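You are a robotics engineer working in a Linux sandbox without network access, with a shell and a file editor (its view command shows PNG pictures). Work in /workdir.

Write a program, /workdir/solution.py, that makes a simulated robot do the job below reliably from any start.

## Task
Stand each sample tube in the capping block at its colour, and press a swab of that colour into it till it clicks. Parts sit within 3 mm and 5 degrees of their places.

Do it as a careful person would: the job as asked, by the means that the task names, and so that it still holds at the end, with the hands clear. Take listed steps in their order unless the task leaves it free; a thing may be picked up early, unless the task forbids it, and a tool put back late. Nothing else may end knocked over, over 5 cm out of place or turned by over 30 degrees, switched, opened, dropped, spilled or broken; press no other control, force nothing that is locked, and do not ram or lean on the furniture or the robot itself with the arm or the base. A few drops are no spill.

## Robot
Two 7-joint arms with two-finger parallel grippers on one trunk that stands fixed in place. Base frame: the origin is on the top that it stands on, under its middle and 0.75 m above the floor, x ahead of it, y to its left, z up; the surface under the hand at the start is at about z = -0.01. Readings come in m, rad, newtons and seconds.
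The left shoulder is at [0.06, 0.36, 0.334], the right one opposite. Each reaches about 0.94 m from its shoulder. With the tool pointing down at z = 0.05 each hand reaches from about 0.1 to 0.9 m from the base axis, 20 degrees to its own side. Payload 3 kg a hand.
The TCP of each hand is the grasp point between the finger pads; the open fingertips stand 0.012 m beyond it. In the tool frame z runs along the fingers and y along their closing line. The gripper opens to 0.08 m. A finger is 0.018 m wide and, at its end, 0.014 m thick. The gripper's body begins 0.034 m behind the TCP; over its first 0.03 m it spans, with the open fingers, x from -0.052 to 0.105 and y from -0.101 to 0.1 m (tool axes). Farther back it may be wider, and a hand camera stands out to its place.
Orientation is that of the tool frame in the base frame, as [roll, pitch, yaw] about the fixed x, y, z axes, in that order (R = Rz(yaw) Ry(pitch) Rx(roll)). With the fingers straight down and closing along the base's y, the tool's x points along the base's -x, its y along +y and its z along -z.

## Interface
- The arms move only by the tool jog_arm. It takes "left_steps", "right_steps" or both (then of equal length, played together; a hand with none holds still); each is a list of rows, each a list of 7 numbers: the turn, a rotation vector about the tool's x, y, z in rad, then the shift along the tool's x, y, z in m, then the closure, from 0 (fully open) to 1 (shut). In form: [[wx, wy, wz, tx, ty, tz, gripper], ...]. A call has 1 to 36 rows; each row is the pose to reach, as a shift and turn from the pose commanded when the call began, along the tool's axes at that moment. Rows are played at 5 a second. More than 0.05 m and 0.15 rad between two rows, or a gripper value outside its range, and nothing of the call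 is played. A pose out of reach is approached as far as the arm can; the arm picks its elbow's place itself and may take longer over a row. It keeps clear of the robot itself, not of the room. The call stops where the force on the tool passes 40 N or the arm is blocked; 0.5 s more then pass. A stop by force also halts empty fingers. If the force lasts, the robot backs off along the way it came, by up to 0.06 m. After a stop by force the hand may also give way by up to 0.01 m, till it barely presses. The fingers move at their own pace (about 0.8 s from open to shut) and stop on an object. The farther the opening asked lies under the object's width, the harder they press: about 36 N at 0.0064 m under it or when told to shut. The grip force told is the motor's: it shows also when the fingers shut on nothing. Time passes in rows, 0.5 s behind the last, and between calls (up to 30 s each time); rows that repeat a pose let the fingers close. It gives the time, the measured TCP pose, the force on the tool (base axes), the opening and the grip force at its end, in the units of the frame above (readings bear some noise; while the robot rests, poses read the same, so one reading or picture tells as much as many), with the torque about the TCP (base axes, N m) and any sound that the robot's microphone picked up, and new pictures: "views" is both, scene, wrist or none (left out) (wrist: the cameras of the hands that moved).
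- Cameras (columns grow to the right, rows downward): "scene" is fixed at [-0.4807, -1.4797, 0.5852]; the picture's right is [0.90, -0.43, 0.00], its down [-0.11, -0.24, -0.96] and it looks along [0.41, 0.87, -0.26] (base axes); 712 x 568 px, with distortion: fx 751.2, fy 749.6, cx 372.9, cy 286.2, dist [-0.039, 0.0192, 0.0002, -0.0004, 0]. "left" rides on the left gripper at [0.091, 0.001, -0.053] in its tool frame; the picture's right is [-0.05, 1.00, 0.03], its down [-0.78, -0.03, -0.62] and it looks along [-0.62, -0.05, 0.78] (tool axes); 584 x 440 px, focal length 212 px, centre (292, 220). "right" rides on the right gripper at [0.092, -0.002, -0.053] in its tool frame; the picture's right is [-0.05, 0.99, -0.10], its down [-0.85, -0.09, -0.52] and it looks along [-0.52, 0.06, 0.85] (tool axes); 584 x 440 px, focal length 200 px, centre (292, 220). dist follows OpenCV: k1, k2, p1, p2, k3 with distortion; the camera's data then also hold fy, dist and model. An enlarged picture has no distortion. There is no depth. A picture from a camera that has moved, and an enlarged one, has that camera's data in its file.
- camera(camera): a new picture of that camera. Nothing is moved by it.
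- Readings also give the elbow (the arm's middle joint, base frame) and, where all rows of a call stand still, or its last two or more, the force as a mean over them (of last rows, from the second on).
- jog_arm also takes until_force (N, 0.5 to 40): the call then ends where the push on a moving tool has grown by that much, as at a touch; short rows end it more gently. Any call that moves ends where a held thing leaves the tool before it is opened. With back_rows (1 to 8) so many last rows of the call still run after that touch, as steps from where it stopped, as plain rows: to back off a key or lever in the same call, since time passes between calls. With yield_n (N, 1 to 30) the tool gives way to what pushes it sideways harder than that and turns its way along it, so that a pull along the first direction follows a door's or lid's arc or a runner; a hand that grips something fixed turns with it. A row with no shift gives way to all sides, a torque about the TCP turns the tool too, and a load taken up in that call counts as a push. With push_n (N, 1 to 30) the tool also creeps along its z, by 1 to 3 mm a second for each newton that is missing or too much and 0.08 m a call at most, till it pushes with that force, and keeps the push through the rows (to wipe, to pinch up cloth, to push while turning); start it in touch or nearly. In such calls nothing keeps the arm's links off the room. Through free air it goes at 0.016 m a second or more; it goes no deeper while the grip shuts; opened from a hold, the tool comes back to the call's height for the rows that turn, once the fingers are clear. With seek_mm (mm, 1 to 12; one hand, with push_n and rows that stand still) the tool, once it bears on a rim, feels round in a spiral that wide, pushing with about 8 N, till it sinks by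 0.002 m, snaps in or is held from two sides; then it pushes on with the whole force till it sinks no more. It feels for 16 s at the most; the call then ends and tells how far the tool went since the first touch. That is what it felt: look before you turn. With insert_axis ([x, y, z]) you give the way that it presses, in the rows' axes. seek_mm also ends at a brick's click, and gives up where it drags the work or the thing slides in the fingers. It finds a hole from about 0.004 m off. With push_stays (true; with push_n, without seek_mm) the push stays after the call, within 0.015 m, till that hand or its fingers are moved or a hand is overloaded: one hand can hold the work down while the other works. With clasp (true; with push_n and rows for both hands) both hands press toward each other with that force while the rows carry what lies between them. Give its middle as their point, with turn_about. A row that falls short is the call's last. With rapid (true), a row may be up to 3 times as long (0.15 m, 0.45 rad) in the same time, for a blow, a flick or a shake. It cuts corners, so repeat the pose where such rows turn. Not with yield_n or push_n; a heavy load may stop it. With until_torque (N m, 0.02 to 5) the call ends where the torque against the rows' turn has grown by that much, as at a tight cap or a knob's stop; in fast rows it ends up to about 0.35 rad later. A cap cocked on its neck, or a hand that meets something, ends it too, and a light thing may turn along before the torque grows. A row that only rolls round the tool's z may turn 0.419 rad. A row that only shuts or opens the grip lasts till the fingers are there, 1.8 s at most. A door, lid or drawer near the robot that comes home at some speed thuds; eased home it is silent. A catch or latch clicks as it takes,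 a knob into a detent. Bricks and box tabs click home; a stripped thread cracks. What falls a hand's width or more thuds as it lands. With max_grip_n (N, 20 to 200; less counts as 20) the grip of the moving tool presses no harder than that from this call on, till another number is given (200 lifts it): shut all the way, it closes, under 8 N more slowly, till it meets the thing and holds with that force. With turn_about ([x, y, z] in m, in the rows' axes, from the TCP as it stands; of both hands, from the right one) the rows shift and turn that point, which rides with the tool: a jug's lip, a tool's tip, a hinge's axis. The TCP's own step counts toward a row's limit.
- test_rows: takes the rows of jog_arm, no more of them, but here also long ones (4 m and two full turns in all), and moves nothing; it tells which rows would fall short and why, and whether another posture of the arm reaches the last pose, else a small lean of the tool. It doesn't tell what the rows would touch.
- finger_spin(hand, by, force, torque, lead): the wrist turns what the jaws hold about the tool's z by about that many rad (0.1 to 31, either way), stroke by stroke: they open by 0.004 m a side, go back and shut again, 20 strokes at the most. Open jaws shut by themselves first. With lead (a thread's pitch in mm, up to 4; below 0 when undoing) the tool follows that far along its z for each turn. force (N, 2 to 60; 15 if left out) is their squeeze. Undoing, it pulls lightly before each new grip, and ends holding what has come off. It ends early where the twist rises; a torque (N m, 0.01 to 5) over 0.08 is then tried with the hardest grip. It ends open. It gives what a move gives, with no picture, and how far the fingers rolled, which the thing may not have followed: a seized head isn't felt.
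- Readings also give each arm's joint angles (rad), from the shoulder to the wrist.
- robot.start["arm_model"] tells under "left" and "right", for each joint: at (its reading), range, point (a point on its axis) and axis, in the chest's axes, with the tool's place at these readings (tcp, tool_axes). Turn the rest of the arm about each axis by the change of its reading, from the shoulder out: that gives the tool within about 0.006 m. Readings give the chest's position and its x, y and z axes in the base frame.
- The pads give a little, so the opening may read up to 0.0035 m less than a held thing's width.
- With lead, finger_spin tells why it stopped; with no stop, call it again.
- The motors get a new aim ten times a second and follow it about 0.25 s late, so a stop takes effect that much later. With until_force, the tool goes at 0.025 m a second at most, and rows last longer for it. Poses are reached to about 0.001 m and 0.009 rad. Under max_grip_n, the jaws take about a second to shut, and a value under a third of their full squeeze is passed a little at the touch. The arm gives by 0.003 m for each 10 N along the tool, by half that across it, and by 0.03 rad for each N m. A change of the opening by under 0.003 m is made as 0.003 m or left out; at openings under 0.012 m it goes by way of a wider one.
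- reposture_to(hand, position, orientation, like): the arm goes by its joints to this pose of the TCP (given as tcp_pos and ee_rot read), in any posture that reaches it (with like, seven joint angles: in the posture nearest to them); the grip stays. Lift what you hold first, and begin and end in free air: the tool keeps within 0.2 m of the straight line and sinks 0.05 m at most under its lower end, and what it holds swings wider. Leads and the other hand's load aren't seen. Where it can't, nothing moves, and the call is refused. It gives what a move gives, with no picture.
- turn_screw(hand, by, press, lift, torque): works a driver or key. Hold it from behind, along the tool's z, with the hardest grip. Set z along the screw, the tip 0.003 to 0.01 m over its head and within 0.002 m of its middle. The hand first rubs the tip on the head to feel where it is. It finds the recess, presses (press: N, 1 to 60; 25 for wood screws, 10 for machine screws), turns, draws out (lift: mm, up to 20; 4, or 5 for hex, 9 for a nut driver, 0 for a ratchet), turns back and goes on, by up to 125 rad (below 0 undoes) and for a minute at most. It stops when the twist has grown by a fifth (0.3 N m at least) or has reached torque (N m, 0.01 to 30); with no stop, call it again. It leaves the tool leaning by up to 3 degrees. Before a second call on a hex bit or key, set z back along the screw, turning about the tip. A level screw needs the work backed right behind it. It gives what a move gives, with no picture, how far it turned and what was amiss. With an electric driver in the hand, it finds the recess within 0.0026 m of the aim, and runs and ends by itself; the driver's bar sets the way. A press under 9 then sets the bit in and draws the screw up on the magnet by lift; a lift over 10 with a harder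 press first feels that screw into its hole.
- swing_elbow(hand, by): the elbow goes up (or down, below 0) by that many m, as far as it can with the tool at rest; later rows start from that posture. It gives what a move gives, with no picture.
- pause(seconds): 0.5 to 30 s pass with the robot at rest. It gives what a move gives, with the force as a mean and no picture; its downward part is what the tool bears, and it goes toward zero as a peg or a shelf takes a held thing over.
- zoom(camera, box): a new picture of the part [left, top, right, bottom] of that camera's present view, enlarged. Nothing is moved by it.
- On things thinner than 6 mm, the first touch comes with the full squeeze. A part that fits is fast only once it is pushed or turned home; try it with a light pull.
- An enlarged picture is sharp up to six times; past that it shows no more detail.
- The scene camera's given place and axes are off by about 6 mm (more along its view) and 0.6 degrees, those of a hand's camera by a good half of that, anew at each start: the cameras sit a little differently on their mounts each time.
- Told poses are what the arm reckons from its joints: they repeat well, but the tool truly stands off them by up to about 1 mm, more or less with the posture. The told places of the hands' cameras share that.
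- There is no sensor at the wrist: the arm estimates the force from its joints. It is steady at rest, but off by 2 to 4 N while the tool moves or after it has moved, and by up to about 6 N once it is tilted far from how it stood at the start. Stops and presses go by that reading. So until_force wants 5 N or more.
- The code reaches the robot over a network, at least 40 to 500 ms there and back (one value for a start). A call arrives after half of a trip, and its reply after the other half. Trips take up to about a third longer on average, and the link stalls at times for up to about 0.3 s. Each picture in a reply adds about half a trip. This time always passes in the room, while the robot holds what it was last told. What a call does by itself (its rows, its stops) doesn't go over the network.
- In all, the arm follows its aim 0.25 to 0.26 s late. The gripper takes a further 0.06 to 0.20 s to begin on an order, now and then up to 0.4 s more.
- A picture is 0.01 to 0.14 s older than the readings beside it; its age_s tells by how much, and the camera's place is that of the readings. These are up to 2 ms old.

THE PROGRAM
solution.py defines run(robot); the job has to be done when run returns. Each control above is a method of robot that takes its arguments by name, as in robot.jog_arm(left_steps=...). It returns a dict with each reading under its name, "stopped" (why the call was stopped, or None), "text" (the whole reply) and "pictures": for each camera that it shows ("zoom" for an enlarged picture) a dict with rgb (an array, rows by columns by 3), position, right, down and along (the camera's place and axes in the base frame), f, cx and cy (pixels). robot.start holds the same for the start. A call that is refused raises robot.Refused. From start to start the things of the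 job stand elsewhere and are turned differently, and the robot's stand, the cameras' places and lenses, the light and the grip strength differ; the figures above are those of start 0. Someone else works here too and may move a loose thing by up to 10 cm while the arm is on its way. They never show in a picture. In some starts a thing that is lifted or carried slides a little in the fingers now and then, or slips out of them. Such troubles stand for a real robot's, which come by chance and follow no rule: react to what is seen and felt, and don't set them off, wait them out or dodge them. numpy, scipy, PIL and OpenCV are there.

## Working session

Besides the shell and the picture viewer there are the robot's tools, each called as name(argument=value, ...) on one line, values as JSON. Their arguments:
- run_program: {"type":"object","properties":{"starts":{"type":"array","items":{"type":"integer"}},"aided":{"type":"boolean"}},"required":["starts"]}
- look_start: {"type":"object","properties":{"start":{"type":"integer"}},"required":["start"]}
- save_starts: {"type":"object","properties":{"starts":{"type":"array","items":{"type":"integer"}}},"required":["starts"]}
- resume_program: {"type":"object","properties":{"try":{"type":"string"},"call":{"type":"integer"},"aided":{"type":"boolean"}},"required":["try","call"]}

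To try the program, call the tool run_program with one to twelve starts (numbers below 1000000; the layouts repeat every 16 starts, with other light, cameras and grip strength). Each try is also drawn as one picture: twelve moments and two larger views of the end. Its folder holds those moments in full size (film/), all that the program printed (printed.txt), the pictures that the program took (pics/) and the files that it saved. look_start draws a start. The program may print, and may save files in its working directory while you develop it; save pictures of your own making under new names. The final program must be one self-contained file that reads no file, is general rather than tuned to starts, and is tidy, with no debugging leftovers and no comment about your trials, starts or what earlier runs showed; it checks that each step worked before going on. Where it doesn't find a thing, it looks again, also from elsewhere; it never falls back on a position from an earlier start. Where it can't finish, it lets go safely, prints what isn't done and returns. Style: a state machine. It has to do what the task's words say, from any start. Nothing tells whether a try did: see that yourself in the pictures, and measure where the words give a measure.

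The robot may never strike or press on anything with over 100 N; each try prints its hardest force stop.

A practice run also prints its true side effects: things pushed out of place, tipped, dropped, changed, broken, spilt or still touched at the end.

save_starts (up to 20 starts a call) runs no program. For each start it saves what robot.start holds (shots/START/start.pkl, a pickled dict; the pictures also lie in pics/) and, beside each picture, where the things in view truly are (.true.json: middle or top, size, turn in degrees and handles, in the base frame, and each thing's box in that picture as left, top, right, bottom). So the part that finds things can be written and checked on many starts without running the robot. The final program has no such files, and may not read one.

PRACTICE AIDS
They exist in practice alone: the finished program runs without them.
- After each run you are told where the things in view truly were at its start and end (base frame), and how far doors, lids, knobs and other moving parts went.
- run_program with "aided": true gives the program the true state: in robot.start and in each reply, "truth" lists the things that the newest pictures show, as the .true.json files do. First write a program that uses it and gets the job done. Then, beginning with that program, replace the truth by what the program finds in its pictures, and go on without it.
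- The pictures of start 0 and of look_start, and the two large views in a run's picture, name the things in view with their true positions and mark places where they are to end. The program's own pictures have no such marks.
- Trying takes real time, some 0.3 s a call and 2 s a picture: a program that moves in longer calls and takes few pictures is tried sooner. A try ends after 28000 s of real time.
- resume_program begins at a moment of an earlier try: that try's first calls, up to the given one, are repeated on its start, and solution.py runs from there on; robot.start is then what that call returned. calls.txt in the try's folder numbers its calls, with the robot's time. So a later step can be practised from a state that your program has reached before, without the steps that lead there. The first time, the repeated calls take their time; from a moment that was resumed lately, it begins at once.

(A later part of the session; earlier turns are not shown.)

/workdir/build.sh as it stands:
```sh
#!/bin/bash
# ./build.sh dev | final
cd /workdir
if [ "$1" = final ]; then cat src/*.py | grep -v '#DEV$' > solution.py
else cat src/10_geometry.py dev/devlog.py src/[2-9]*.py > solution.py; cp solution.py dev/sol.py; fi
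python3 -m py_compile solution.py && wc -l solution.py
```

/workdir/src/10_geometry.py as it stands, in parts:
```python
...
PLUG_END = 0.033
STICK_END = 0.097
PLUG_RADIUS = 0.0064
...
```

```bash
cd /workdir && sed -n 286,385p src/50_job.py
```

```text
        self.retries, self.surveyed, arm.clicked = 0, False, False
        return State.CARRY

    def carry(self):
        arm = self.arm
        if arm.pose.position[2] < 0.2:
            arm.follow([arm.pose.shifted(rise * UP) for rise in np.linspace(0.004, 0.028, 7)])
        above = self.transfer.place.at_height(CARRY_HEIGHT if self.held.kind is SWAB else 0.19)
        maybe_drop(self, above)  #DEV
        arm.travel(self.planner.route(arm, arm.pose, above, CARRY_HEIGHT))
        if self.transfer.slot is None:
            return State.SET_DOWN
        return State.STAND_TUBE if self.held.kind is TUBE else State.THREAD_SWAB

    def look_at_held(self, also=(), stick=False):
        """Sees how the part sits in the fingers now; gives the view, which also shows these points."""
        arm = self.arm
        if not arm.holding:
            raise Setback(f"the {self.held} slipped out")
        part = arm.pose.to_base(self.held)
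        lowest = part.at((part.kind.length if stick else part.kind.painted[1]) + 0.03)
        view = arm.camera.look_at([part.top, lowest, *also], 0.018)
        seen = locate_held(view, arm.pose, self.held)
        if seen is None:
            raise Setback(f"the {part} is not to be seen in the fingers")
        if stick:
            seen = aim_of_swab(view, arm.pose, seen) or seen
        log("held", seen.top * 1e3, seen.axis, "change", (seen.top - self.held.top) * 1e3, round(np.degrees(angle_between(seen.axis, self.held.axis)), 2), err(self.robot, arm.pose.to_base(seen)))  #DEV
        self.held = seen
        return view

    # -- putting it in ---------------------------------------------------------------

    @property
    def rise(self):
        """How high the held part is over its seat."""
        return self.arm.pose.to_base(self.held).top[2] - self.transfer.seat.top[2]

    def line_up(self, target):
        """Brings the held part's top over this point, with the part turned as it is to sit."""
        pose, seat = self.arm.pose, self.transfer.seat
        goal = placing_pose(self.held, seat, pose.heading).shifted(at_height(target - seat.top, self.rise))
        if abs(goal.lean - pose.lean) > 0.12:
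            raise Setback(f"the {self.held} has turned in the fingers")
        self.arm.settle(goal)

    def lower(self):
        """Lowers the held part until its widest stretch is about to enter."""
        entry = self.held.kind.engagement + 0.007
        if self.arm.feel((entry - self.rise) * UP, self.TOUCH_FORCE, 0.005):
            self.look_at_held()
            if self.rise > entry:
                raise Setback(f"the {self.held} met something on its way down")

    def push_home(self):
        """Feels the held part down on to its seat, seeking the way where it catches on an edge."""
        for attempt in range(3):
            if attempt == 2:
                self.arm.seek(self.INSERT_FORCE)
            self.arm.feel(-(self.rise + 0.009) * UP, self.INSERT_FORCE, 0.002)
            if not self.arm.holding or abs(self.rise) > self.TOLERANCE:
                self.look_at_held()
            log("push", round(self.rise * 1e3, 1))  #DEV
            if abs(self.rise) <= self.TOLERANCE:
                return
        raise Setback(f"the {self.held} did not come down on its seat")

    def stand_tube(self):
        self.line_up_with_hole()
        self.lower()
        self.line_up_with_hole()
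        self.push_home()
        return State.RELEASE

    def line_up_with_hole(self):
        slot = self.transfer.slot
        view = self.look_at_held([self.block.hole(slot), self.block.patch(slot)])
        self.line_up(locate_block(view, self.block).hole(slot))

    def set_down(self):
        self.look_at_held(stick=self.held.kind is SWAB)
        self.line_up(self.transfer.seat.top)
        self.lower()
        self.push_home()
        return State.RELEASE

    def thread_swab(self):
        """Lowers the stick into the tube, and lines the plug up with the mouth."""
        tube = self.seated[TUBE, self.transfer.slot]
        self.look_at_held(stick=True)
        self.line_up(tube.top)
        self.lower()
        seen = relocate(self.look_at_held([tube.at(LABEL_SPAN[1])]), tube)
        if seen is None:
            raise Setback(f"the {tube} is not to be seen in the block")
        log("tube", seen.top - tube.top, seen.axis, err(self.robot, seen))  #DEV
        self.line_up(seen.top)
        return State.PRESS_SWAB

    def press_swab(self):
```

```bash
cd /workdir && python3 - <<'E'
import sys; sys.path.insert(0,'dev'); from ed import *
sub('10_geometry.py','STICK_END = 0.097','STICK_END = 0.094')
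E
./build.sh dev && time python3 dev/t_held.py 011_start7 012 014 | sed -E 's/\([^)]*\)//g' | cut -c1-400
```

```text
1779 solution.py
011_start7 dz -1.7 tip 1.2  | dz -0.8 
012_start0 
012_start14 dz 0.0 tip -0.4  | dz 0.3  | dz -0.5 tip 1.1  | dz -0.5 
012_start3 dz -0.0 tip -0.2  | dz -1.3  | dz 0.2 tip 0.4 
012_start4 dz 0.6 tip 0.1  | dz -0.1  | dz 0.9 tip 1.1 
012_start6 dz 0.1 tip 0.3  | dz -0.4  | dz -0.9 tip -0.6  | dz -0.5  | dz -0.8 tip -0.5  | dz 0.1  | dz -0.2 tip 0.7  | dz -0.7  | dz -0.7 tip 0.5 
012_start9 
014_start1 dz 0.1  | dz 0.1 
014_start11 dz 1.8  | dz 1.5  | dz 0.3  | dz 1.2  | dz 0.9  | dz 1.3  | dz 0.6  | dz 1.7  | dz 1.4  | dz 1.5  | dz 1.3 tip 1.0  | dz 1.0 
014_start13 dz 0.8  | dz 0.7 
014_start2 dz -0.7  | dz 0.4  | dz 0.5  | dz -0.9  | dz 0.0  | dz -0.6  | dz -0.2  | dz -0.7 
014_start3 dz 0.4  | dz -0.4  | dz 0.9  | dz 0.4  | dz -0.4  | dz -0.6  | dz -0.6  | dz -0.6  | dz -1.6  | dz -0.8  | dz -1.1  | dz 0.3 
014_start6 dz -0.7  | dz -1.3  | dz -1.2  | dz -0.7  | dz -0.5  | dz -0.7  | dz -0.7  | dz -0.2  | dz -0.0  | dz -0.3  | dz -1.7  | dz -1.4 
014_start8 dz 1.3  | dz 0.8  | dz -0.3  | dz 0.2  | dz 1.2  | dz 0.2  | dz 0.7 
014_start9 dz 0.1  | dz -0.8  | dz -0.9  | dz -0.4 
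0 bad
real	0m13.155s
user	0m9.639s
sys	0m0.276s
```

run_program(starts=[0,1,2,4,5,7,8,9], aided=true)

```text
start 0: the program ran to its end; ended at 637 s after 373 calls; force stops 0; side effects: none; picture: runs/015_start0/film.png
truly, at the start (base frame, m): red sample tube middle [0.335, -0.315, 0.046], turned 54.0 degrees; blue sample tube middle [0.333, -0.271, 0.046], turned 4.0 degrees; green sample tube middle [0.283, -0.317, 0.046], turned -173.0 degrees; red sample tube middle [0.281, -0.273, 0.046], turned 66.0 degrees; blue sample tube middle [0.336, -0.359, 0.046], turned -13.0 degrees; green sample tube middle [0.284, -0.361, 0.046], turned -88.0 degrees; red capped swab middle [0.125, 0.171, 0.062], turned -128.0 degrees; blue capped swab middle [0.192, 0.155, 0.062], turned -128.0 degrees; green capped swab middle [0.105, 0.21, 0.062], turned 116.0 degrees; red capped swab middle [0.171, 0.195, 0.062], turned -152.0 degrees; blue capped swab middle [0.145, 0.132, 0.062], turned 82.0 degrees; green capped swab middle [0.151, 0.234, 0.062], turned 57.0 degrees; leaflet middle [0.622, -0.048, 0.123], turned -90.0 degrees; taped carton of sample tubes middle [0.616, 0.389, 0.07], turned -92.0 degrees; white tube holder middle [0.309, -0.316, 0.004], turned -88.0 degrees
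truly, at the end (base frame, m): red sample tube middle [0.23, -0.115, 0.046], turned 52.0 degrees; blue sample tube middle [0.229, -0.035, 0.046], turned 5.0 degrees; green sample tube middle [0.229, -0.075, 0.046], turned 177.0 degrees; red sample tube middle [0.229, 0.005, 0.046], turned 75.0 degrees; blue sample tube middle [0.231, -0.155, 0.046], turned -14.0 degrees; green sample tube middle [0.231, -0.195, 0.046], turned -89.0 degrees; red capped swab middle [0.229, 0.005, 0.066], turned -150.0 degrees; blue capped swab middle [0.231, -0.155, 0.066], turned -149.0 degrees; green capped swab middle [0.229, -0.075, 0.066], turned 96.0 degrees; red capped swab middle [0.23, -0.115, 0.066], turned -174.0 degrees; blue capped swab middle [0.229, -0.035, 0.066], turned 62.0 degrees; green capped swab middle [0.231, -0.195, 0.066], turned 127.0 degrees
Done: all tubes stand at their colours, and all swabs have clicked.

start 1: the program ran to its end; ended at 621 s after 402 calls; force stops 0; side effects: none; picture: runs/015_start1/film.png
truly, at the start (base frame, m): red sample tube middle [0.159, -0.126, 0.051], turned -12.0 degrees; blue sample tube middle [0.135, -0.163, 0.051], turned -88.0 degrees; green sample tube middle [0.092, -0.135, 0.051], turned -153.0 degrees; red sample tube middle [0.111, -0.2, 0.051], turned 88.0 degrees; blue sample tube middle [0.068, -0.172, 0.051], turned -55.0 degrees; green sample tube middle [0.116, -0.098, 0.051], turned 155.0 degrees; red capped swab middle [0.279, 0.404, 0.067], turned 93.0 degrees; blue capped swab middle [0.229, 0.358, 0.067], turned 174.0 degrees; green capped swab middle [0.227, 0.402, 0.067], turned 103.0 degrees; red capped swab middle [0.283, 0.316, 0.067], turned -93.0 degrees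; blue capped swab middle [0.281, 0.36, 0.067], turned 163.0 degrees; green capped swab middle [0.231, 0.314, 0.067], turned 104.0 degrees; leaflet middle [0.555, 0.153, 0.127], turned -85.0 degrees; white swab holder middle [0.255, 0.359, 0.046], turned 93.0 degrees; taped carton of sample tubes middle [0.568, 0.612, 0.075], turned -88.0 degrees
truly, at the end (base frame, m): red sample tube middle [0.219, 0.232, 0.051], turned -104.0 degrees; blue sample tube middle [0.22, 0.191, 0.051], turned 132.0 degrees; green sample tube middle [0.219, 0.032, 0.051], turned -133.0 degrees; red sample tube middle [0.219, 0.112, 0.051], turned 19.0 degrees; blue sample tube middle [0.219, 0.071, 0.051], turned -24.0 degrees; green sample tube middle [0.218, 0.152, 0.051], turned 146.0 degrees; red capped swab middle [0.219, 0.112, 0.071], turned 84.0 degrees; blue capped swab middle [0.219, 0.071, 0.071], turned 154.0 degrees; green capped swab middle [0.219, 0.032, 0.071], turned 64.0 degrees; red capped swab middle [0.219, 0.232, 0.071], turned -96.0 degrees; blue capped swab middle [0.22, 0.191, 0.071], turned 142.0 degrees; green capped swab middle [0.218, 0.152, 0.071], turned 106.0 degrees
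Done: all tubes stand at their colours, and all swabs have clicked.

start 2: the program ran to its end; ended at 641 s after 349 calls; force stops 0; side effects: none; picture: runs/015_start2/film.png
truly, at the start (base frame, m): red sample tube middle [0.435, 0.464, 0.046], turned 80.0 degrees; blue sample tube middle [0.397, 0.499, 0.046], turned 175.0 degrees; green sample tube middle [0.374, 0.4, 0.046], turned 171.0 degrees; red sample tube middle [0.404, 0.432, 0.046], turned -74.0 degrees; blue sample tube middle [0.367, 0.467, 0.046], turned 0.0 degrees; green sample tube middle [0.336, 0.436, 0.046], turned -31.0 degrees; red capped swab middle [0.181, 0.066, 0.062], turned 156.0 degrees; blue capped swab middle [0.146, -0.03, 0.062], turned 53.0 degrees; green capped swab middle [0.113, 0.01, 0.062], turned 48.0 degrees; red capped swab middle [0.18, -0.002, 0.062], turned 43.0 degrees; blue capped swab middle [0.147, 0.038, 0.062], turned -141.0 degrees; green capped swab middle [0.214, 0.026, 0.062], turned 84.0 degrees; leaflet middle [0.557, 0.075, 0.123], turned -135.0 degrees; white tube holder middle [0.385, 0.45, 0.004], turned -133.0 degrees
truly, at the end (base frame, m): red sample tube middle [0.378, 0.277, 0.046], turned 51.0 degrees; blue sample tube middle [0.349, 0.25, 0.046], turned 125.0 degrees; green sample tube middle [0.32, 0.222, 0.046], turned 172.0 degrees; red sample tube middle [0.291, 0.194, 0.046], turned -83.0 degrees; blue sample tube middle [0.262, 0.167, 0.046], turned -111.0 degrees; green sample tube middle [0.234, 0.138, 0.046], turned -113.0 degrees; red capped swab middle [0.291, 0.194, 0.067], turned 148.0 degrees; blue capped swab middle [0.349, 0.25, 0.067], turned 133.0 degrees; green capped swab middle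 [0.234, 0.138, 0.067], turned 39.0 degrees; red capped swab middle [0.378, 0.277, 0.067], turned 104.0 degrees; blue capped swab middle [0.262, 0.167, 0.067], turned -142.0 degrees; green capped swab middle [0.32, 0.222, 0.067], turned 82.0 degrees
Done: all tubes stand at their colours, and all swabs have clicked.

start 4: the program ran to its end; ended at 966 s after 595 calls; force stops 0; side effects: none; picture: runs/015_start4/film.png
truly, at the start (base frame, m): red sample tube middle [0.175, -0.254, 0.048], turned -177.0 degrees; blue sample tube middle [0.225, -0.266, 0.048], turned -86.0 degrees; green sample tube middle [0.185, -0.212, 0.048], turned 139.0 degrees; red sample tube middle [0.194, -0.169, 0.048], turned -14.0 degrees; blue sample tube middle [0.235, -0.223, 0.048], turned -13.0 degrees; green sample tube middle [0.245, -0.18, 0.048], turned -121.0 degrees; red capped swab middle [0.295, 0.205, 0.064], turned 145.0 degrees; blue capped swab middle [0.27, 0.241, 0.064], turned 27.0 degrees; green capped swab middle [0.363, 0.198, 0.064], turned 89.0 degrees; red capped swab middle [0.338, 0.234, 0.064], turned -72.0 degrees; blue capped swab middle [0.313, 0.271, 0.064], turned 73.0 degrees; green capped swab middle [0.32, 0.169, 0.064], turned -49.0 degrees; leaflet middle [0.541, -0.091, 0.125], turned -96.0 degrees; white swab holder middle [0.316, 0.22, 0.043], turned 125.0 degrees; taped carton of sample tubes middle [0.599, 0.477, 0.072], turned -91.0 degrees; white tube holder middle [0.21, -0.217, 0.006], turned 77.0 degrees
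truly, at the end (base frame, m): red sample tube middle [0.172, 0.034, 0.048], turned -168.0 degrees; blue sample tube middle [0.168, -0.005, 0.048], turned -85.0 degrees; green sample tube middle [0.164, -0.045, 0.048], turned 139.0 degrees; red sample tube middle [0.187, 0.154, 0.048], turned -5.0 degrees; blue sample tube middle [0.182, 0.113, 0.048], turned -13.0 degrees; green sample tube middle [0.177, 0.074, 0.048], turned -120.0 degrees; red capped swab middle [0.172, 0.034, 0.068], turned 155.0 degrees; blue capped swab middle [0.168, -0.005, 0.068], turned 26.0 degrees; green capped swab middle [0.177, 0.074, 0.068], turned 109.0 degrees; red capped swab middle [0.187, 0.154, 0.068], turned -53.0 degrees; blue capped swab middle [0.182, 0.113, 0.068], turned 83.0 degrees; green capped swab middle [0.164, -0.045, 0.068], turned -38.0 degrees
GRASP: the fingers met something beside the blue tube
GRASP: the fingers met something beside the red tube
Done: all tubes stand at their colours, and all swabs have clicked.

start 5: the program ran to its end; ended at 610 s after 343 calls; force stops 0; side effects: none; picture: runs/015_start5/film.png
truly, at the start (base frame, m): red sample tube middle [0.54, 0.294, 0.051], turned 81.0 degrees; blue sample tube middle [0.532, 0.346, 0.051], turned 161.0 degrees; green sample tube middle [0.496, 0.288, 0.051], turned -44.0 degrees; red sample tube middle [0.488, 0.339, 0.051], turned -173.0 degrees; blue sample tube middle [0.453, 0.281, 0.051], turned 123.0 degrees; green sample tube middle [0.445, 0.332, 0.051], turned 95.0 degrees; red capped swab middle [0.204, 0.011, 0.067], turned -146.0 degrees; blue capped swab middle [0.269, -0.008, 0.067], turned 152.0 degrees; green capped swab middle [0.233, -0.033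, 0.067], turned 48.0 degrees; red capped swab middle [0.277, 0.06, 0.067], turned 0.0 degrees; blue capped swab middle [0.241, 0.035, 0.067], turned 80.0 degrees; green capped swab middle [0.306, 0.016, 0.067], turned 35.0 degrees; leaflet middle [0.57, -0.003, 0.128], turned -140.0 degrees; white tube holder middle [0.492, 0.313, 0.009], turned -171.0 degrees; taped carton of sample tubes middle [0.859, 0.291, 0.075], turned -132.0 degrees; white swab holder middle [0.255, 0.014, 0.046], turned -146.0 degrees
truly, at the end (base frame, m): red sample tube middle [0.369, 0.294, 0.051], turned 82.0 degrees; blue sample tube middle [0.342, 0.265, 0.051], turned 141.0 degrees; green sample tube middle [0.315, 0.235, 0.051], turned -29.0 degrees; red sample tube middle [0.287, 0.206, 0.051], turned -143.0 degrees; blue sample tube middle [0.26, 0.177, 0.051], turned 134.0 degrees; green sample tube middle [0.232, 0.147, 0.051], turned 94.0 degrees; red capped swab middle [0.287, 0.206, 0.071], turned -145.0 degrees; blue capped swab middle [0.26, 0.177, 0.071], turned 164.0 degrees; green capped swab middle [0.315, 0.235, 0.071], turned 49.0 degrees; red capped swab middle [0.369, 0.294, 0.071], turned -1.0 degrees; blue capped swab middle [0.342, 0.265, 0.071], turned 81.0 degrees; green capped swab middle [0.232, 0.147, 0.071], turned 46.0 degrees
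Done: all tubes stand at their colours, and all swabs have clicked.

start 7: the program ran to its end; ended at 715 s after 354 calls; force stops 0; side effects: none; picture: runs/015_start7/film.png
truly, at the start (base frame, m): red sample tube middle [0.309, 0.31, 0.05], turned 134.0 degrees; blue sample tube middle [0.257, 0.307, 0.05], turned 128.0 degrees; green sample tube middle [0.312, 0.266, 0.05], turned -82.0 degrees; red sample tube middle [0.262, 0.219, 0.05], turned 117.0 degrees; blue sample tube middle [0.314, 0.222, 0.05], turned 140.0 degrees; green sample tube middle [0.26, 0.263, 0.05], turned 110.0 degrees; red capped swab middle [0.251, -0.244, 0.066], turned -134.0 degrees; blue capped swab middle [0.236, -0.33, 0.066], turned -27.0 degrees; green capped swab middle [0.287, -0.34, 0.066], turned -128.0 degrees; red capped swab middle [0.243, -0.287, 0.066], turned 17.0 degrees; blue capped swab middle [0.294, -0.296, 0.066], turned 124.0 degrees; green capped swab middle [0.302, -0.253, 0.066], turned -176.0 degrees; leaflet middle [0.553, 0.022, 0.127], turned -97.0 degrees; taped carton of sample tubes middle [0.634, 0.443, 0.074], turned -97.0 degrees; white tube holder middle [0.286, 0.265, 0.008], turned -87.0 degrees; white swab holder middle [0.269, -0.292, 0.045], turned -100.0 degrees
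truly, at the end (base frame, m): red sample tube middle [0.206, -0.028, 0.05], turned 124.0 degrees; blue sample tube middle [0.204, -0.068, 0.05], turned 136.0 degrees; green sample tube middle [0.21, 0.012, 0.05], turned -83.0 degrees; red sample tube middle [0.216, 0.092, 0.05], turned 117.0 degrees; blue sample tube middle [0.213, 0.053, 0.05], turned 142.0 degrees; green sample tube middle [0.201, -0.107, 0.05], turned 101.0 degrees; red capped swab middle [0.216, 0.092, 0.07], turned -125.0 degrees; blue capped swab middle [0.204, -0.068, 0.07], turned -19.0 degrees; green capped swab middle [0.201, -0.107, 0.07], turned -126.0 degrees; red capped swab middle [0.206, -0.028, 0.07], turned 18.0 degrees; blue capped swab middle [0.213, 0.053, 0.07], turned 133.0 degrees; green capped swab middle [0.21, 0.012, 0.07], turned -176.0 degrees
Done: all tubes stand at their colours, and all swabs have clicked.

start 8: the program ran to its end; ended at 623 s after 355 calls; force stops 0; side effects: none; picture: runs/015_start8/film.png
truly, at the start (base frame, m): red sample tube middle [0.255, 0.408, 0.055], turned -108.0 degrees; blue sample tube middle [0.205, 0.396, 0.055], turned 10.0 degrees; green sample tube middle [0.266, 0.366, 0.055], turned 62.0 degrees; red sample tube middle [0.225, 0.311, 0.055], turned 143.0 degrees; blue sample tube middle [0.276, 0.323, 0.055], turned 110.0 degrees; green sample tube middle [0.215, 0.353, 0.055], turned 21.0 degrees; red capped swab middle [0.086, -0.226, 0.071], turned -63.0 degrees; blue capped swab middle [0.133, -0.203, 0.071], turned -63.0 degrees; green capped swab middle [0.046, -0.148, 0.071], turned -113.0 degrees; red capped swab middle [0.113, -0.163, 0.071], turned -83.0 degrees; blue capped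 swab middle [0.066, -0.187, 0.071], turned -63.0 degrees; green capped swab middle [0.093, -0.124, 0.071], turned 18.0 degrees; leaflet middle [0.57, -0.059, 0.131], turned -93.0 degrees; taped carton of sample tubes middle [0.646, 0.531, 0.079], turned -98.0 degrees; white tube holder middle [0.24, 0.36, 0.013], turned -76.0 degrees
truly, at the end (base frame, m): red sample tube middle [0.213, 0.066, 0.055], turned -138.0 degrees; blue sample tube middle [0.21, 0.025, 0.055], turned -40.0 degrees; green sample tube middle [0.218, 0.104, 0.055], turned 42.0 degrees; red sample tube middle [0.224, 0.184, 0.055], turned 143.0 degrees; blue sample tube middle [0.221, 0.144, 0.055], turned 109.0 degrees; green sample tube middle [0.208, -0.016, 0.055], turned 11.0 degrees; red capped swab middle [0.213, 0.066, 0.075], turned -81.0 degrees; blue capped swab middle [0.221, 0.144, 0.075], turned 126.0 degrees; green capped swab middle [0.218, 0.104, 0.075], turned -83.0 degrees; red capped swab middle [0.224, 0.184, 0.075], turned -94.0 degrees; blue capped swab middle [0.21, 0.025, 0.075], turned -36.0 degrees; green capped swab middle [0.208, -0.016, 0.075], turned 36.0 degrees
Done: all tubes stand at their colours, and all swabs have clicked.

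start 9: the program ran to its end; ended at 721 s after 371 calls; force stops 0; side effects: none; picture: runs/015_start9/film.png
truly, at the start (base frame, m): red sample tube middle [0.218, -0.053, 0.048], turned -137.0 degrees; blue sample tube middle [0.204, -0.003, 0.048], turned 49.0 degrees; green sample tube middle [0.119, -0.026, 0.048], turned 109.0 degrees; red sample tube middle [0.175, -0.065, 0.048], turned -67.0 degrees; blue sample tube middle [0.133, -0.076, 0.048], turned 43.0 degrees; green sample tube middle [0.161, -0.015, 0.048], turned 74.0 degrees; red capped swab middle [0.401, 0.134, 0.064], turned 4.0 degrees; blue capped swab middle [0.431, 0.217, 0.064], turned -113.0 degrees; green capped swab middle [0.45, 0.117, 0.064], turned -36.0 degrees; red capped swab middle [0.465, 0.158, 0.064], turned -33.0 degrees; blue capped swab middle [0.416, 0.176, 0.064], turned 20.0 degrees; green capped swab middle [0.48, 0.199, 0.064], turned 157.0 degrees; leaflet middle [0.573, 0.001, 0.125], turned -140.0 degrees; white swab holder middle [0.44, 0.167, 0.043], turned -110.0 degrees
truly, at the end (base frame, m): red sample tube middle [0.327, 0.265, 0.048], turned -127.0 degrees; blue sample tube middle [0.299, 0.237, 0.048], turned 49.0 degrees; green sample tube middle [0.185, 0.124, 0.048], turned 108.0 degrees; red sample tube middle [0.242, 0.181, 0.048], turned -67.0 degrees; blue sample tube middle [0.213, 0.152, 0.048], turned 13.0 degrees; green sample tube middle [0.27, 0.208, 0.048], turned 73.0 degrees; red capped swab middle [0.327, 0.265, 0.068], turned -19.0 degrees; blue capped swab middle [0.213, 0.152, 0.068], turned -90.0 degrees; green capped swab middle [0.185, 0.124, 0.068], turned 29.0 degrees; red capped swab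 middle [0.242, 0.181, 0.068], turned -53.0 degrees; blue capped swab middle [0.299, 0.237, 0.068], turned 50.0 degrees; green capped swab middle [0.27, 0.208, 0.068], turned 128.0 degrees
Done: all tubes stand at their colours, and all swabs have clicked.
```

```bash
cd /workdir && cp -r src /tmp/src_015 && python3 dev/stats.py 015; grep -n "SETBACK" -B8 runs/015_start4/log.txt | sed -E 's/ q \[[^]]*\]//' | cut -c1-330
```

```text
== 015_start0 surveys 1 options 14 maxcost 7.59 loose [1.6 1.7 2. ] approach [1.3 0.9 2. ] held [1.2 2.  1.3] tube [0.6 0.9 0.4] check [1.1 0.7 0.4] min held share [0.83, 0.83] min upright [0.67, 0.69] min stick [0.99, 0.99] 
   pu24.6 pu1.3 pu0.5 pu0.8 pu0.1 pu0.1 pu0.7 pl0.8F pr-0.4T pl1.2F pr-0.0T pl0.6F pr-0.6T pl1.2F pr-0.2T pl2.1F pr0.7T pl1.7F pr0.5T
== 015_start1 surveys 1 options 46 maxcost 8.59 loose [0.9 1.3 2.5] approach [2.  0.9 2.3] held [1.2 1.  1.9] tube [0.7 0.7 0.2] check [0.9 0.8 0.7] min held share [0.52, 0.65] min upright [0.67, 0.68] min stick [0.99, 0.99] 
   pu-0.2 pu1.2 pu0.5 pu-0.6 pu-0.1 pu0.3 pl0.6F pr-0.5T pl0.8F pr-0.4T pl1.3F pr0.2T pl0.5F pr-0.4T pl0.3F pr-0.9T pl0.6F pr-0.7T
== 015_start2 surveys 1 options 12 maxcost 6.52 loose [2.  1.5 2.6] approach [2.1 0.6 2.6] held [1.3 1.4 2.2] tube [1.3 1.  1.2] check [0.9 1.2 1.2] min held share [0.74, 0.76] min upright [0.66, 0.74] min stick [0.99, 0.99] 
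   pu1.0 pu0.8 pu0.4 pu0.4 pu1.0 pu1.2 pl1.7F pr0.4T pl0.9F pr-0.6T pl0.8F pr-0.4T pl0.9F pr-0.3T pl0.4F pr-0.8T pl0.3F pr-0.7T
== 015_start4 surveys 3 options 45 maxcost 5.52 loose [1.3 2.3 2.4] approach [1.7 1.3 2. ] held [1.7 1.4 1.6] tube [1.2 0.7 0.4] check [1.4 0.8 0.6] min held share [0.65, 0.78] min upright [0.67, 0.71] min stick [0.99, 1.0] 
   pu0.9 pu0.8 pu0.5 pu0.5 pu0.5 pu0.4 pl0.8F pr-0.4T pl0.8F pr-0.6T pl1.1F pr-0.1T pl0.6F pr-0.5T pl0.5F pr-0.7T pl1.4F pr1.6F ca0.6T
   ['228'] SETBACK GRASP the fingers met something beside the blue tube
   ['271'] SETBACK GRASP the fingers met something beside the red tube
== 015_start5 surveys 1 options 12 maxcost 5.66 loose [0.7 1.3 1.5] approach [1.  1.3 1.3] held [0.8 1.  1.7] tube [0.9 0.8 0.6] check [1.  1.  1.6] min held share [0.83, 0.83] min upright [0.79, 0.81] min stick [0.99, 1.0] 
   pu-0.1 pu0.4 pu28.2 pu0.7 pu0.7 pu24.6 pu0.9 pu0.9 pl2.5F pr1.2T pl1.9F pr0.7T pl1.7F pr0.3T pl1.3F pr0.1T pl1.4F pr0.6T pl2.9F pr1.0T
   ['136'] slide [1.3 0.1 8.5] 0.39  ERR [-0.   0.3  0.4] tilt 1.0/0
   ['227'] slide [-0.4 -0.2  0.2] 1.61  ERR [ 0.5 -0.5  0.7] tilt 1.4/0
== 015_start7 surveys 1 options 12 maxcost 5.5 loose [1.3 2.1 2.5] approach [1.3 1.7 2.3] held [1.1 2.4 1.2] tube [0.7 0.9 0.3] check [1.2 1.1 0.6] min held share [0.78, 0.83] min upright [0.74, 0.74] min stick [0.99, 0.99] 
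   pu0.5 pu0.4 pu24.8 pu1.1 pu-0.8 pu0.5 pu-0.0 pl0.8F pr-0.5T pl1.3F pr0.1T pl1.5F pr0.2T pl1.1F pr-0.1T pl0.6F pr-0.7T pl0.9F pr-0.3T
== 015_start8 surveys 1 options 14 maxcost 9.38 loose [1.1 1.7 1.4] approach [1.8 1.7 0.8] held [1.8 1.9 2.2] tube [0.8 1.  0.1] check [1.3 1.2 0.5] min held share [0.78, 0.87] min upright [0.71, 0.71] min stick [0.84, 0.94] 
   pu-0.7 pu-0.1 pu-0.8 pu-0.6 pu-0.6 pu-0.1 pl1.6F pr0.4T pl3.6F pr2.1T pl1.8F pr0.6T pl2.5F pr1.2T pl0.9F pr-0.2T pl1.5F pr0.2T
   ['280'] slide [-0.1 -0.2 16.4] 0.82  ERR [-0.6  0.6  1. ] tilt 0.4/0
   ['327'] slide [-0.3 -0.6 -0.1] 1.59  ERR [-1.2  0.8  1.2] tilt 1.6/0
== 015_start9 surveys 1 options 12 maxcost 5.98 loose [1.1 1.2 0.8] approach [1.1 0.8 0.7] held [1.2 1.2 1.8] tube [0.9 0.5 0.3] check [1.1 0.8 0.7] min held share [0.52, 0.7] min upright [0.62, 0.67] min stick [0.99, 0.99] 
   pu0.3 pu-0.3 pu-0.7 pu0.4 pu0.3 pu0.3 pl1.0F pr-0.2T pl1.8F pr0.7T pl1.8F pr0.3T pl1.5F pr0.5T pl1.4F pr0.1T pl0.8F pr-0.4T
340-  # 224 reposture_to right 358.9 [0.3198, -0.2102, 0.7499] F [1.1, 1.0, -1.5] w 0.0299 0.1 {'hand': 'right', 'position': [0.3198087998335401, -0.21000204158370855, 0.75], 'orientation': [-3.141592653589793, 0.0, -2.618001736033027], 'like': [0.523590917556766, -0.47, 0.0, 1.39, 0.0, 2.22, 0.0]} []
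341-STATE APPROACH 47.3
342-  # 226 jog_arm left 365.8 [0.225, -0.2655, 0.1233] F [0.6, -0.3, 0.8] w 0.0299 0.1 {} []
343-  # 227 zoom {'camera': 'left', 'box': [207, 188, 354, 299]}
344-  upright 0.83
345-approach blue tube [-0.0009 -0.001  -0.    ] ERR [-0.6  0.5  0.7] tilt 0.0/0
346-STATE GRASP 47.4
347-  # 228 jog_arm left 368.3 [0.2243, -0.2655, 0.0995] F [0.6, -0.3, 0.2] w 0.0299 0.2 {'until_force': 7.0} [('left hand out of reach, approached as far as the arm can', "row 6 (row 6: the arm would meet the robot's body; short by 0.004 m and 0.0 rad)")]
348:SETBACK GRASP the fingers met something beside the blue tube
--
408-  # 267 zoom {'camera': 'left', 'box': [205, 193, 344, 298]}
409-  upright 0.88
410-approach red tube [-0.0022 -0.0018  0.0003] ERR [-1.1 -1.  -2. ] tilt 1.2/0
411-STATE GRASP 59.3
412-  # 268 jog_arm left 434.6 [0.1734, -0.2543, 0.1208] F [1.2, -0.8, 0.4] w 0.0299 0.1 {} []
413-  # 269 jog_arm left 435.6 [0.1742, -0.2557, 0.1207] F [0.5, -0.3, 0.6] w 0.0299 0.0 {} []
414-  # 270 jog_arm left 436.6 [0.1732, -0.2557, 0.121] F [1.0, -0.3, 0.7] w 0.0299 0.0 {} []
415-  # 271 jog_arm left 438.2 [0.1728, -0.2556, 0.1073] F [0.9, -0.2, 0.6] w 0.0299 0.0 {'until_force': 7.0} [('left hand out of reach, approached as far as the arm can', "row 4 (row 4: the arm would meet the robot's body; short by 0.005 m and 0.0 rad)")]
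416:SETBACK GRASP the fingers met something beside the red tube
```

run_program(starts=[10,12,13,14,15,19,22,27], aided=true)

```text
start 10: the program ran to its end; ended at 623 s after 371 calls; force stops 0; side effects: none; picture: runs/016_start10/film.png
truly, at the start (base frame, m): red sample tube middle [0.471, 0.351, 0.048], turned 122.0 degrees; blue sample tube middle [0.473, 0.419, 0.048], turned -86.0 degrees; green sample tube middle [0.505, 0.378, 0.048], turned -142.0 degrees; red sample tube middle [0.438, 0.392, 0.048], turned 179.0 degrees; blue sample tube middle [0.436, 0.324, 0.048], turned 50.0 degrees; green sample tube middle [0.404, 0.364, 0.048], turned 46.0 degrees; red capped swab middle [0.252, 0.005, 0.064], turned 71.0 degrees; blue capped swab middle [0.292, -0.028, 0.064], turned -31.0 degrees; green capped swab middle [0.31, 0.072, 0.064], turned 47.0 degrees; red capped swab middle [0.32, 0.005, 0.064], turned -94.0 degrees; blue capped swab middle [0.281, 0.039, 0.064], turned -140.0 degrees; green capped swab middle [0.349, 0.038, 0.064], turned -28.0 degrees; leaflet middle [0.58, 0.042, 0.124], turned -131.0 degrees; white swab holder middle [0.301, 0.022, 0.043], turned -131.0 degrees; white tube holder middle [0.455, 0.371, 0.006], turned -141.0 degrees
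truly, at the end (base frame, m): red sample tube middle [0.28, 0.211, 0.048], turned 132.0 degrees; blue sample tube middle [0.253, 0.183, 0.048], turned -136.0 degrees; green sample tube middle [0.226, 0.154, 0.048], turned 169.0 degrees; red sample tube middle [0.363, 0.299, 0.048], turned 137.0 degrees; blue sample tube middle [0.336, 0.27, 0.048], turned 60.0 degrees; green sample tube middle [0.308, 0.24, 0.048], turned 45.0 degrees; red capped swab middle [0.363, 0.299, 0.068], turned 172.0 degrees; blue capped swab middle [0.336, 0.27, 0.068], turned -21.0 degrees; green capped swab middle [0.308, 0.24, 0.068], turned 46.0 degrees; red capped swab middle [0.28, 0.211, 0.068], turned -83.0 degrees; blue capped swab middle [0.253, 0.183, 0.068], turned -129.0 degrees; green capped swab middle [0.226, 0.154, 0.068], turned -6.0 degrees
Done: all tubes stand at their colours, and all swabs have clicked.

start 12: the program ran to its end; ended at 546 s after 343 calls; force stops 0; side effects: none; picture: runs/016_start12/film.png
truly, at the start (base frame, m): red sample tube middle [0.368, 0.26, 0.047], turned -33.0 degrees; blue sample tube middle [0.345, 0.345, 0.047], turned -43.0 degrees; green sample tube middle [0.356, 0.302, 0.047], turned 93.0 degrees; red sample tube middle [0.317, 0.246, 0.047], turned 65.0 degrees; blue sample tube middle [0.295, 0.331, 0.047], turned 104.0 degrees; green sample tube middle [0.306, 0.289, 0.047], turned -22.0 degrees; red capped swab middle [0.067, -0.206, 0.063], turned -123.0 degrees; blue capped swab middle [0.111, -0.234, 0.063], turned -123.0 degrees; green capped swab middle [0.116, -0.132, 0.063], turned -123.0 degrees; red capped swab middle [0.135, -0.198, 0.063], turned -123.0 degrees; blue capped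 swab middle [0.092, -0.169, 0.063], turned -123.0 degrees; green capped swab middle [0.159, -0.161, 0.063], turned -123.0 degrees; leaflet middle [0.588, 0.017, 0.123], turned -101.0 degrees; white tube holder middle [0.331, 0.296, 0.005], turned -75.0 degrees; taped carton of sample tubes middle [0.592, 0.53, 0.071], turned -83.0 degrees
truly, at the end (base frame, m): red sample tube middle [0.227, 0.169, 0.047], turned -24.0 degrees; blue sample tube middle [0.225, 0.009, 0.047], turned -43.0 degrees; green sample tube middle [0.224, -0.031, 0.047], turned 92.0 degrees; red sample tube middle [0.225, 0.049, 0.047], turned 65.0 degrees; blue sample tube middle [0.227, 0.129, 0.047], turned 104.0 degrees; green sample tube middle [0.226, 0.088, 0.047], turned -22.0 degrees; red capped swab middle [0.225, 0.049, 0.067], turned -93.0 degrees; blue capped swab middle [0.225, 0.009, 0.067], turned -81.0 degrees; green capped swab middle [0.224, -0.031, 0.067], turned -103.0 degrees; red capped swab middle [0.227, 0.169, 0.067], turned 174.0 degrees; blue capped swab middle [0.227, 0.129, 0.067], turned -94.0 degrees; green capped swab middle [0.226, 0.088, 0.067], turned -103.0 degrees
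Done: all tubes stand at their colours, and all swabs have clicked.

start 13: the program ran to its end; ended at 807 s after 419 calls; force stops 0; side effects: none; picture: runs/016_start13/film.png
truly, at the start (base frame, m): red sample tube middle [0.326, 0.431, 0.05], turned 117.0 degrees; blue sample tube middle [0.377, 0.44, 0.05], turned 48.0 degrees; green sample tube middle [0.369, 0.483, 0.05], turned 87.0 degrees; red sample tube middle [0.318, 0.474, 0.05], turned -148.0 degrees; blue sample tube middle [0.385, 0.397, 0.05], turned -28.0 degrees; green sample tube middle [0.334, 0.387, 0.05], turned -8.0 degrees; red capped swab middle [0.106, 0.007, 0.066], turned 44.0 degrees; blue capped swab middle [0.158, 0.011, 0.066], turned 88.0 degrees; green capped swab middle [0.099, 0.094, 0.066], turned 123.0 degrees; red capped swab middle [0.103, 0.05, 0.066], turned 65.0 degrees; blue capped swab middle [0.154, 0.055, 0.066], turned 70.0 degrees; green capped swab middle [0.151, 0.099, 0.066], turned 160.0 degrees; leaflet middle [0.574, 0.218, 0.127], turned -92.0 degrees; white tube holder middle [0.352, 0.435, 0.008], turned -80.0 degrees; taped carton of sample tubes middle [0.637, 0.67, 0.074], turned -92.0 degrees
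truly, at the end (base frame, m): red sample tube middle [0.25, 0.314, 0.05], turned 167.0 degrees; blue sample tube middle [0.241, 0.154, 0.05], turned 58.0 degrees; green sample tube middle [0.239, 0.114, 0.05], turned 7.0 degrees; red sample tube middle [0.243, 0.194, 0.05], turned 142.0 degrees; blue sample tube middle [0.248, 0.274, 0.05], turned 23.0 degrees; green sample tube middle [0.246, 0.234, 0.05], turned -7.0 degrees; red capped swab middle [0.25, 0.314, 0.07], turned 33.0 degrees; blue capped swab middle [0.248, 0.274, 0.07], turned 89.0 degrees; green capped swab middle [0.239, 0.114, 0.07], turned 154.0 degrees; red capped swab middle [0.243, 0.194, 0.07], turned 66.0 degrees; blue capped swab middle [0.241, 0.154, 0.07], turned 60.0 degrees; green capped swab middle [0.246, 0.234, 0.07], turned 152.0 degrees
The left arm is not parked: it found no way there; nothing moved
Done: all tubes stand at their colours, and all swabs have clicked.

start 14: the program ran to its end; ended at 608 s after 369 calls; force stops 0; side effects: none; picture: runs/016_start14/film.png
truly, at the start (base frame, m): red sample tube middle [0.37, 0.326, 0.047], turned 111.0 degrees; blue sample tube middle [0.318, 0.323, 0.047], turned 129.0 degrees; green sample tube middle [0.373, 0.282, 0.047], turned -106.0 degrees; red sample tube middle [0.321, 0.279, 0.047], turned -124.0 degrees; blue sample tube middle [0.376, 0.239, 0.047], turned 20.0 degrees; green sample tube middle [0.324, 0.235, 0.047], turned -107.0 degrees; red capped swab middle [0.141, -0.205, 0.063], turned -74.0 degrees; blue capped swab middle [0.219, -0.139, 0.063], turned -154.0 degrees; green capped swab middle [0.17, -0.122, 0.063], turned -109.0 degrees; red capped swab middle [0.205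, -0.18, 0.063], turned -91.0 degrees; blue capped swab middle [0.156, -0.163, 0.063], turned 10.0 degrees; green capped swab middle [0.19, -0.222, 0.063], turned -52.0 degrees; leaflet middle [0.603, -0.013, 0.124], turned -93.0 degrees; taped carton of sample tubes middle [0.612, 0.506, 0.071], turned -88.0 degrees; white tube holder middle [0.347, 0.281, 0.005], turned -86.0 degrees
truly, at the end (base frame, m): red sample tube middle [0.214, 0.055, 0.047], turned 112.0 degrees; blue sample tube middle [0.212, 0.014, 0.047], turned 129.0 degrees; green sample tube middle [0.217, 0.094, 0.047], turned -95.0 degrees; red sample tube middle [0.222, 0.174, 0.047], turned -113.0 degrees; blue sample tube middle [0.22, 0.135, 0.047], turned 31.0 degrees; green sample tube middle [0.208, -0.026, 0.047], turned -108.0 degrees; red capped swab middle [0.214, 0.055, 0.067], turned -53.0 degrees; blue capped swab middle [0.22, 0.135, 0.067], turned -144.0 degrees; green capped swab middle [0.217, 0.094, 0.067], turned -98.0 degrees; red capped swab middle [0.222, 0.174, 0.067], turned -82.0 degrees; blue capped swab middle [0.212, 0.014, 0.067], turned 19.0 degrees; green capped swab middle [0.208, -0.026, 0.067], turned -42.0 degrees
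Done: all tubes stand at their colours, and all swabs have clicked.

start 15: the program ran to its end; ended at 709 s after 374 calls; force stops 0; side effects: none; picture: runs/016_start15/film.png
truly, at the start (base frame, m): red sample tube middle [0.388, -0.333, 0.048], turned 117.0 degrees; blue sample tube middle [0.379, -0.376, 0.048], turned -117.0 degrees; green sample tube middle [0.338, -0.322, 0.048], turned 42.0 degrees; red sample tube middle [0.329, -0.365, 0.048], turned -121.0 degrees; blue sample tube middle [0.37, -0.419, 0.048], turned 77.0 degrees; green sample tube middle [0.319, -0.408, 0.048], turned -90.0 degrees; red capped swab middle [0.14, 0.097, 0.064], turned 40.0 degrees; blue capped swab middle [0.192, 0.101, 0.064], turned -91.0 degrees; green capped swab middle [0.134, 0.185, 0.064], turned 112.0 degrees; red capped swab middle [0.185, 0.188, 0.064], turned 76.0 degrees; blue capped swab middle [0.137, 0.141, 0.064], turned -16.0 degrees; green capped swab middle [0.189, 0.145, 0.064], turned 147.0 degrees; leaflet middle [0.545, -0.031, 0.125], turned -99.0 degrees; white tube holder middle [0.354, -0.371, 0.006], turned -102.0 degrees; taped carton of sample tubes middle [0.588, 0.374, 0.072], turned -91.0 degrees
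truly, at the end (base frame, m): red sample tube middle [0.227, 0.012, 0.048], turned 176.0 degrees; blue sample tube middle [0.226, -0.027, 0.048], turned -47.0 degrees; green sample tube middle [0.223, -0.068, 0.048], turned 43.0 degrees; red sample tube middle [0.222, -0.107, 0.048], turned -120.0 degrees; blue sample tube middle [0.222, -0.147, 0.048], turned 138.0 degrees; green sample tube middle [0.221, -0.187, 0.048], turned 19.0 degrees; red capped swab middle [0.227, 0.012, 0.069], turned 30.0 degrees; blue capped swab middle [0.226, -0.027, 0.069], turned -101.0 degrees; green capped swab middle [0.221, -0.187, 0.069], turned 173.0 degrees; red capped swab middle [0.222, -0.107, 0.069], turned 68.0 degrees; blue capped swab middle [0.222, -0.147, 0.069], turned -45.0 degrees; green capped swab middle [0.223, -0.068, 0.069], turned 136.0 degrees
Done: all tubes stand at their colours, and all swabs have clicked.

start 19: the program ran to its end; ended at 561 s after 357 calls; force stops 0; side effects: none; picture: runs/016_start19/film.png
truly, at the start (base frame, m): red sample tube middle [0.319, -0.288, 0.055], turned 48.0 degrees; blue sample tube middle [0.267, -0.285, 0.055], turned 24.0 degrees; green sample tube middle [0.27, -0.241, 0.055], turned 118.0 degrees; red sample tube middle [0.322, -0.244, 0.055], turned 7.0 degrees; blue sample tube middle [0.272, -0.197, 0.055], turned -136.0 degrees; green sample tube middle [0.324, -0.2, 0.055], turned 105.0 degrees; red capped swab middle [0.279, 0.259, 0.071], turned 14.0 degrees; blue capped swab middle [0.232, 0.185, 0.071], turned 166.0 degrees; green capped swab middle [0.235, 0.287, 0.071], turned 112.0 degrees; red capped swab middle [0.255, 0.222, 0.071], turned -48.0 degrees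; blue capped swab middle [0.212, 0.25, 0.071], turned -167.0 degrees; green capped swab middle [0.188, 0.213, 0.071], turned 57.0 degrees; taped carton of sample tubes middle [0.508, 0.448, 0.079], turned -73.0 degrees; leaflet middle [0.568, -0.102, 0.132], turned -88.0 degrees
truly, at the end (base frame, m): red sample tube middle [0.158, 0.085, 0.055], turned 45.0 degrees; blue sample tube middle [0.159, 0.045, 0.055], turned 23.0 degrees; green sample tube middle [0.161, 0.005, 0.055], turned 116.0 degrees; red sample tube middle [0.161, -0.035, 0.055], turned 7.0 degrees; blue sample tube middle [0.163, -0.076, 0.055], turned -146.0 degrees; green sample tube middle [0.164, -0.116, 0.055], turned 96.0 degrees; red capped swab middle [0.158, 0.085, 0.076], turned 34.0 degrees; blue capped swab middle [0.159, 0.045, 0.076], turned -174.0 degrees; green capped swab middle [0.164, -0.116, 0.076], turned 146.0 degrees; red capped swab middle [0.161, -0.035, 0.076], turned -49.0 degrees; blue capped swab middle [0.163, -0.076, 0.076], turned -128.0 degrees; green capped swab middle [0.161, 0.005, 0.076], turned 59.0 degrees
Done: all tubes stand at their colours, and all swabs have clicked.

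start 22: the program ran to its end; ended at 634 s after 365 calls; force stops 0; side effects: none; picture: runs/016_start22/film.png
truly, at the start (base frame, m): red sample tube middle [0.319, -0.22, 0.055], turned 11.0 degrees; blue sample tube middle [0.268, -0.228, 0.055], turned -11.0 degrees; green sample tube middle [0.326, -0.264, 0.055], turned 61.0 degrees; red sample tube middle [0.275, -0.272, 0.055], turned -69.0 degrees; blue sample tube middle [0.333, -0.307, 0.055], turned -164.0 degrees; green sample tube middle [0.281, -0.315, 0.055], turned -137.0 degrees; red capped swab middle [0.144, 0.241, 0.071], turned 36.0 degrees; blue capped swab middle [0.223, 0.176, 0.071], turned -139.0 degrees; green capped swab middle [0.174, 0.158, 0.071], turned -104.0 degrees; red capped swab middle [0.208, 0.217, 0.071], turned 21.0 degrees; blue capped swab middle [0.193, 0.259, 0.071], turned -19.0 degrees; green capped swab middle [0.159, 0.2, 0.071], turned 54.0 degrees; taped carton of sample tubes middle [0.55, 0.441, 0.079], turned -94.0 degrees; leaflet middle [0.567, -0.067, 0.132], turned -81.0 degrees; white tube holder middle [0.3, -0.268, 0.013], turned -81.0 degrees
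truly, at the end (base frame, m): red sample tube middle [0.192, 0.057, 0.055], turned 11.0 degrees; blue sample tube middle [0.193, 0.016, 0.055], turned -13.0 degrees; green sample tube middle [0.195, -0.023, 0.055], turned 52.0 degrees; red sample tube middle [0.195, -0.063, 0.055], turned -69.0 degrees; blue sample tube middle [0.197, -0.104, 0.055], turned -174.0 degrees; green sample tube middle [0.199, -0.143, 0.055], turned -136.0 degrees; red capped swab middle [0.195, -0.063, 0.075], turned 17.0 degrees; blue capped swab middle [0.193, 0.016, 0.075], turned -141.0 degrees; green capped swab middle [0.195, -0.023, 0.075], turned -113.0 degrees; red capped swab middle [0.192, 0.057, 0.075], turned 12.0 degrees; blue capped swab middle [0.197, -0.104, 0.075], turned 41.0 degrees; green capped swab middle [0.199, -0.143, 0.075], turned 104.0 degrees
Done: all tubes stand at their colours, and all swabs have clicked.

start 27: the program ran to its end; ended at 632 s after 354 calls; force stops 0; side effects: none; picture: runs/016_start27/film.png
truly, at the start (base frame, m): red sample tube middle [0.155, -0.021, 0.055], turned 91.0 degrees; blue sample tube middle [0.116, 0.058, 0.055], turned 115.0 degrees; green sample tube middle [0.201, 0.002, 0.055], turned -14.0 degrees; red sample tube middle [0.135, 0.018, 0.055], turned -138.0 degrees; blue sample tube middle [0.162, 0.081, 0.055], turned 161.0 degrees; green sample tube middle [0.182, 0.041, 0.055], turned -91.0 degrees; red capped swab middle [0.408, -0.516, 0.071], turned -87.0 degrees; blue capped swab middle [0.457, -0.469, 0.071], turned -139.0 degrees; green capped swab middle [0.403, -0.428, 0.071], turned 136.0 degrees; red capped swab middle [0.46, -0.513, 0.071], turned 51.0 degrees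; blue capped swab middle [0.405, -0.472, 0.071], turned -87.0 degrees; green capped swab middle [0.455, -0.426, 0.071], turned -10.0 degrees; leaflet middle [0.581, -0.084, 0.132], turned -85.0 degrees; white swab holder middle [0.431, -0.471, 0.05], turned -87.0 degrees
truly, at the end (base frame, m): red sample tube middle [0.278, -0.224, 0.055], turned 101.0 degrees; blue sample tube middle [0.272, -0.145, 0.055], turned 115.0 degrees; green sample tube middle [0.274, -0.185, 0.055], turned -24.0 degrees; red sample tube middle [0.268, -0.105, 0.055], turned -128.0 degrees; blue sample tube middle [0.28, -0.265, 0.055], turned 162.0 degrees; green sample tube middle [0.284, -0.304, 0.055], turned -91.0 degrees; red capped swab middle [0.278, -0.224, 0.076], turned -26.0 degrees; blue capped swab middle [0.28, -0.265, 0.076], turned -128.0 degrees; green capped swab middle [0.274, -0.185, 0.076], turned -176.0 degrees; red capped swab middle [0.268, -0.105, 0.076], turned 121.0 degrees; blue capped swab middle [0.272, -0.145, 0.076], turned 25.0 degrees; green capped swab middle [0.284, -0.304, 0.076], turned 12.0 degrees
THREAD_SWAB: the green tube is not to be seen in the block
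Done: all tubes stand at their colours, and all swabs have clicked.
```

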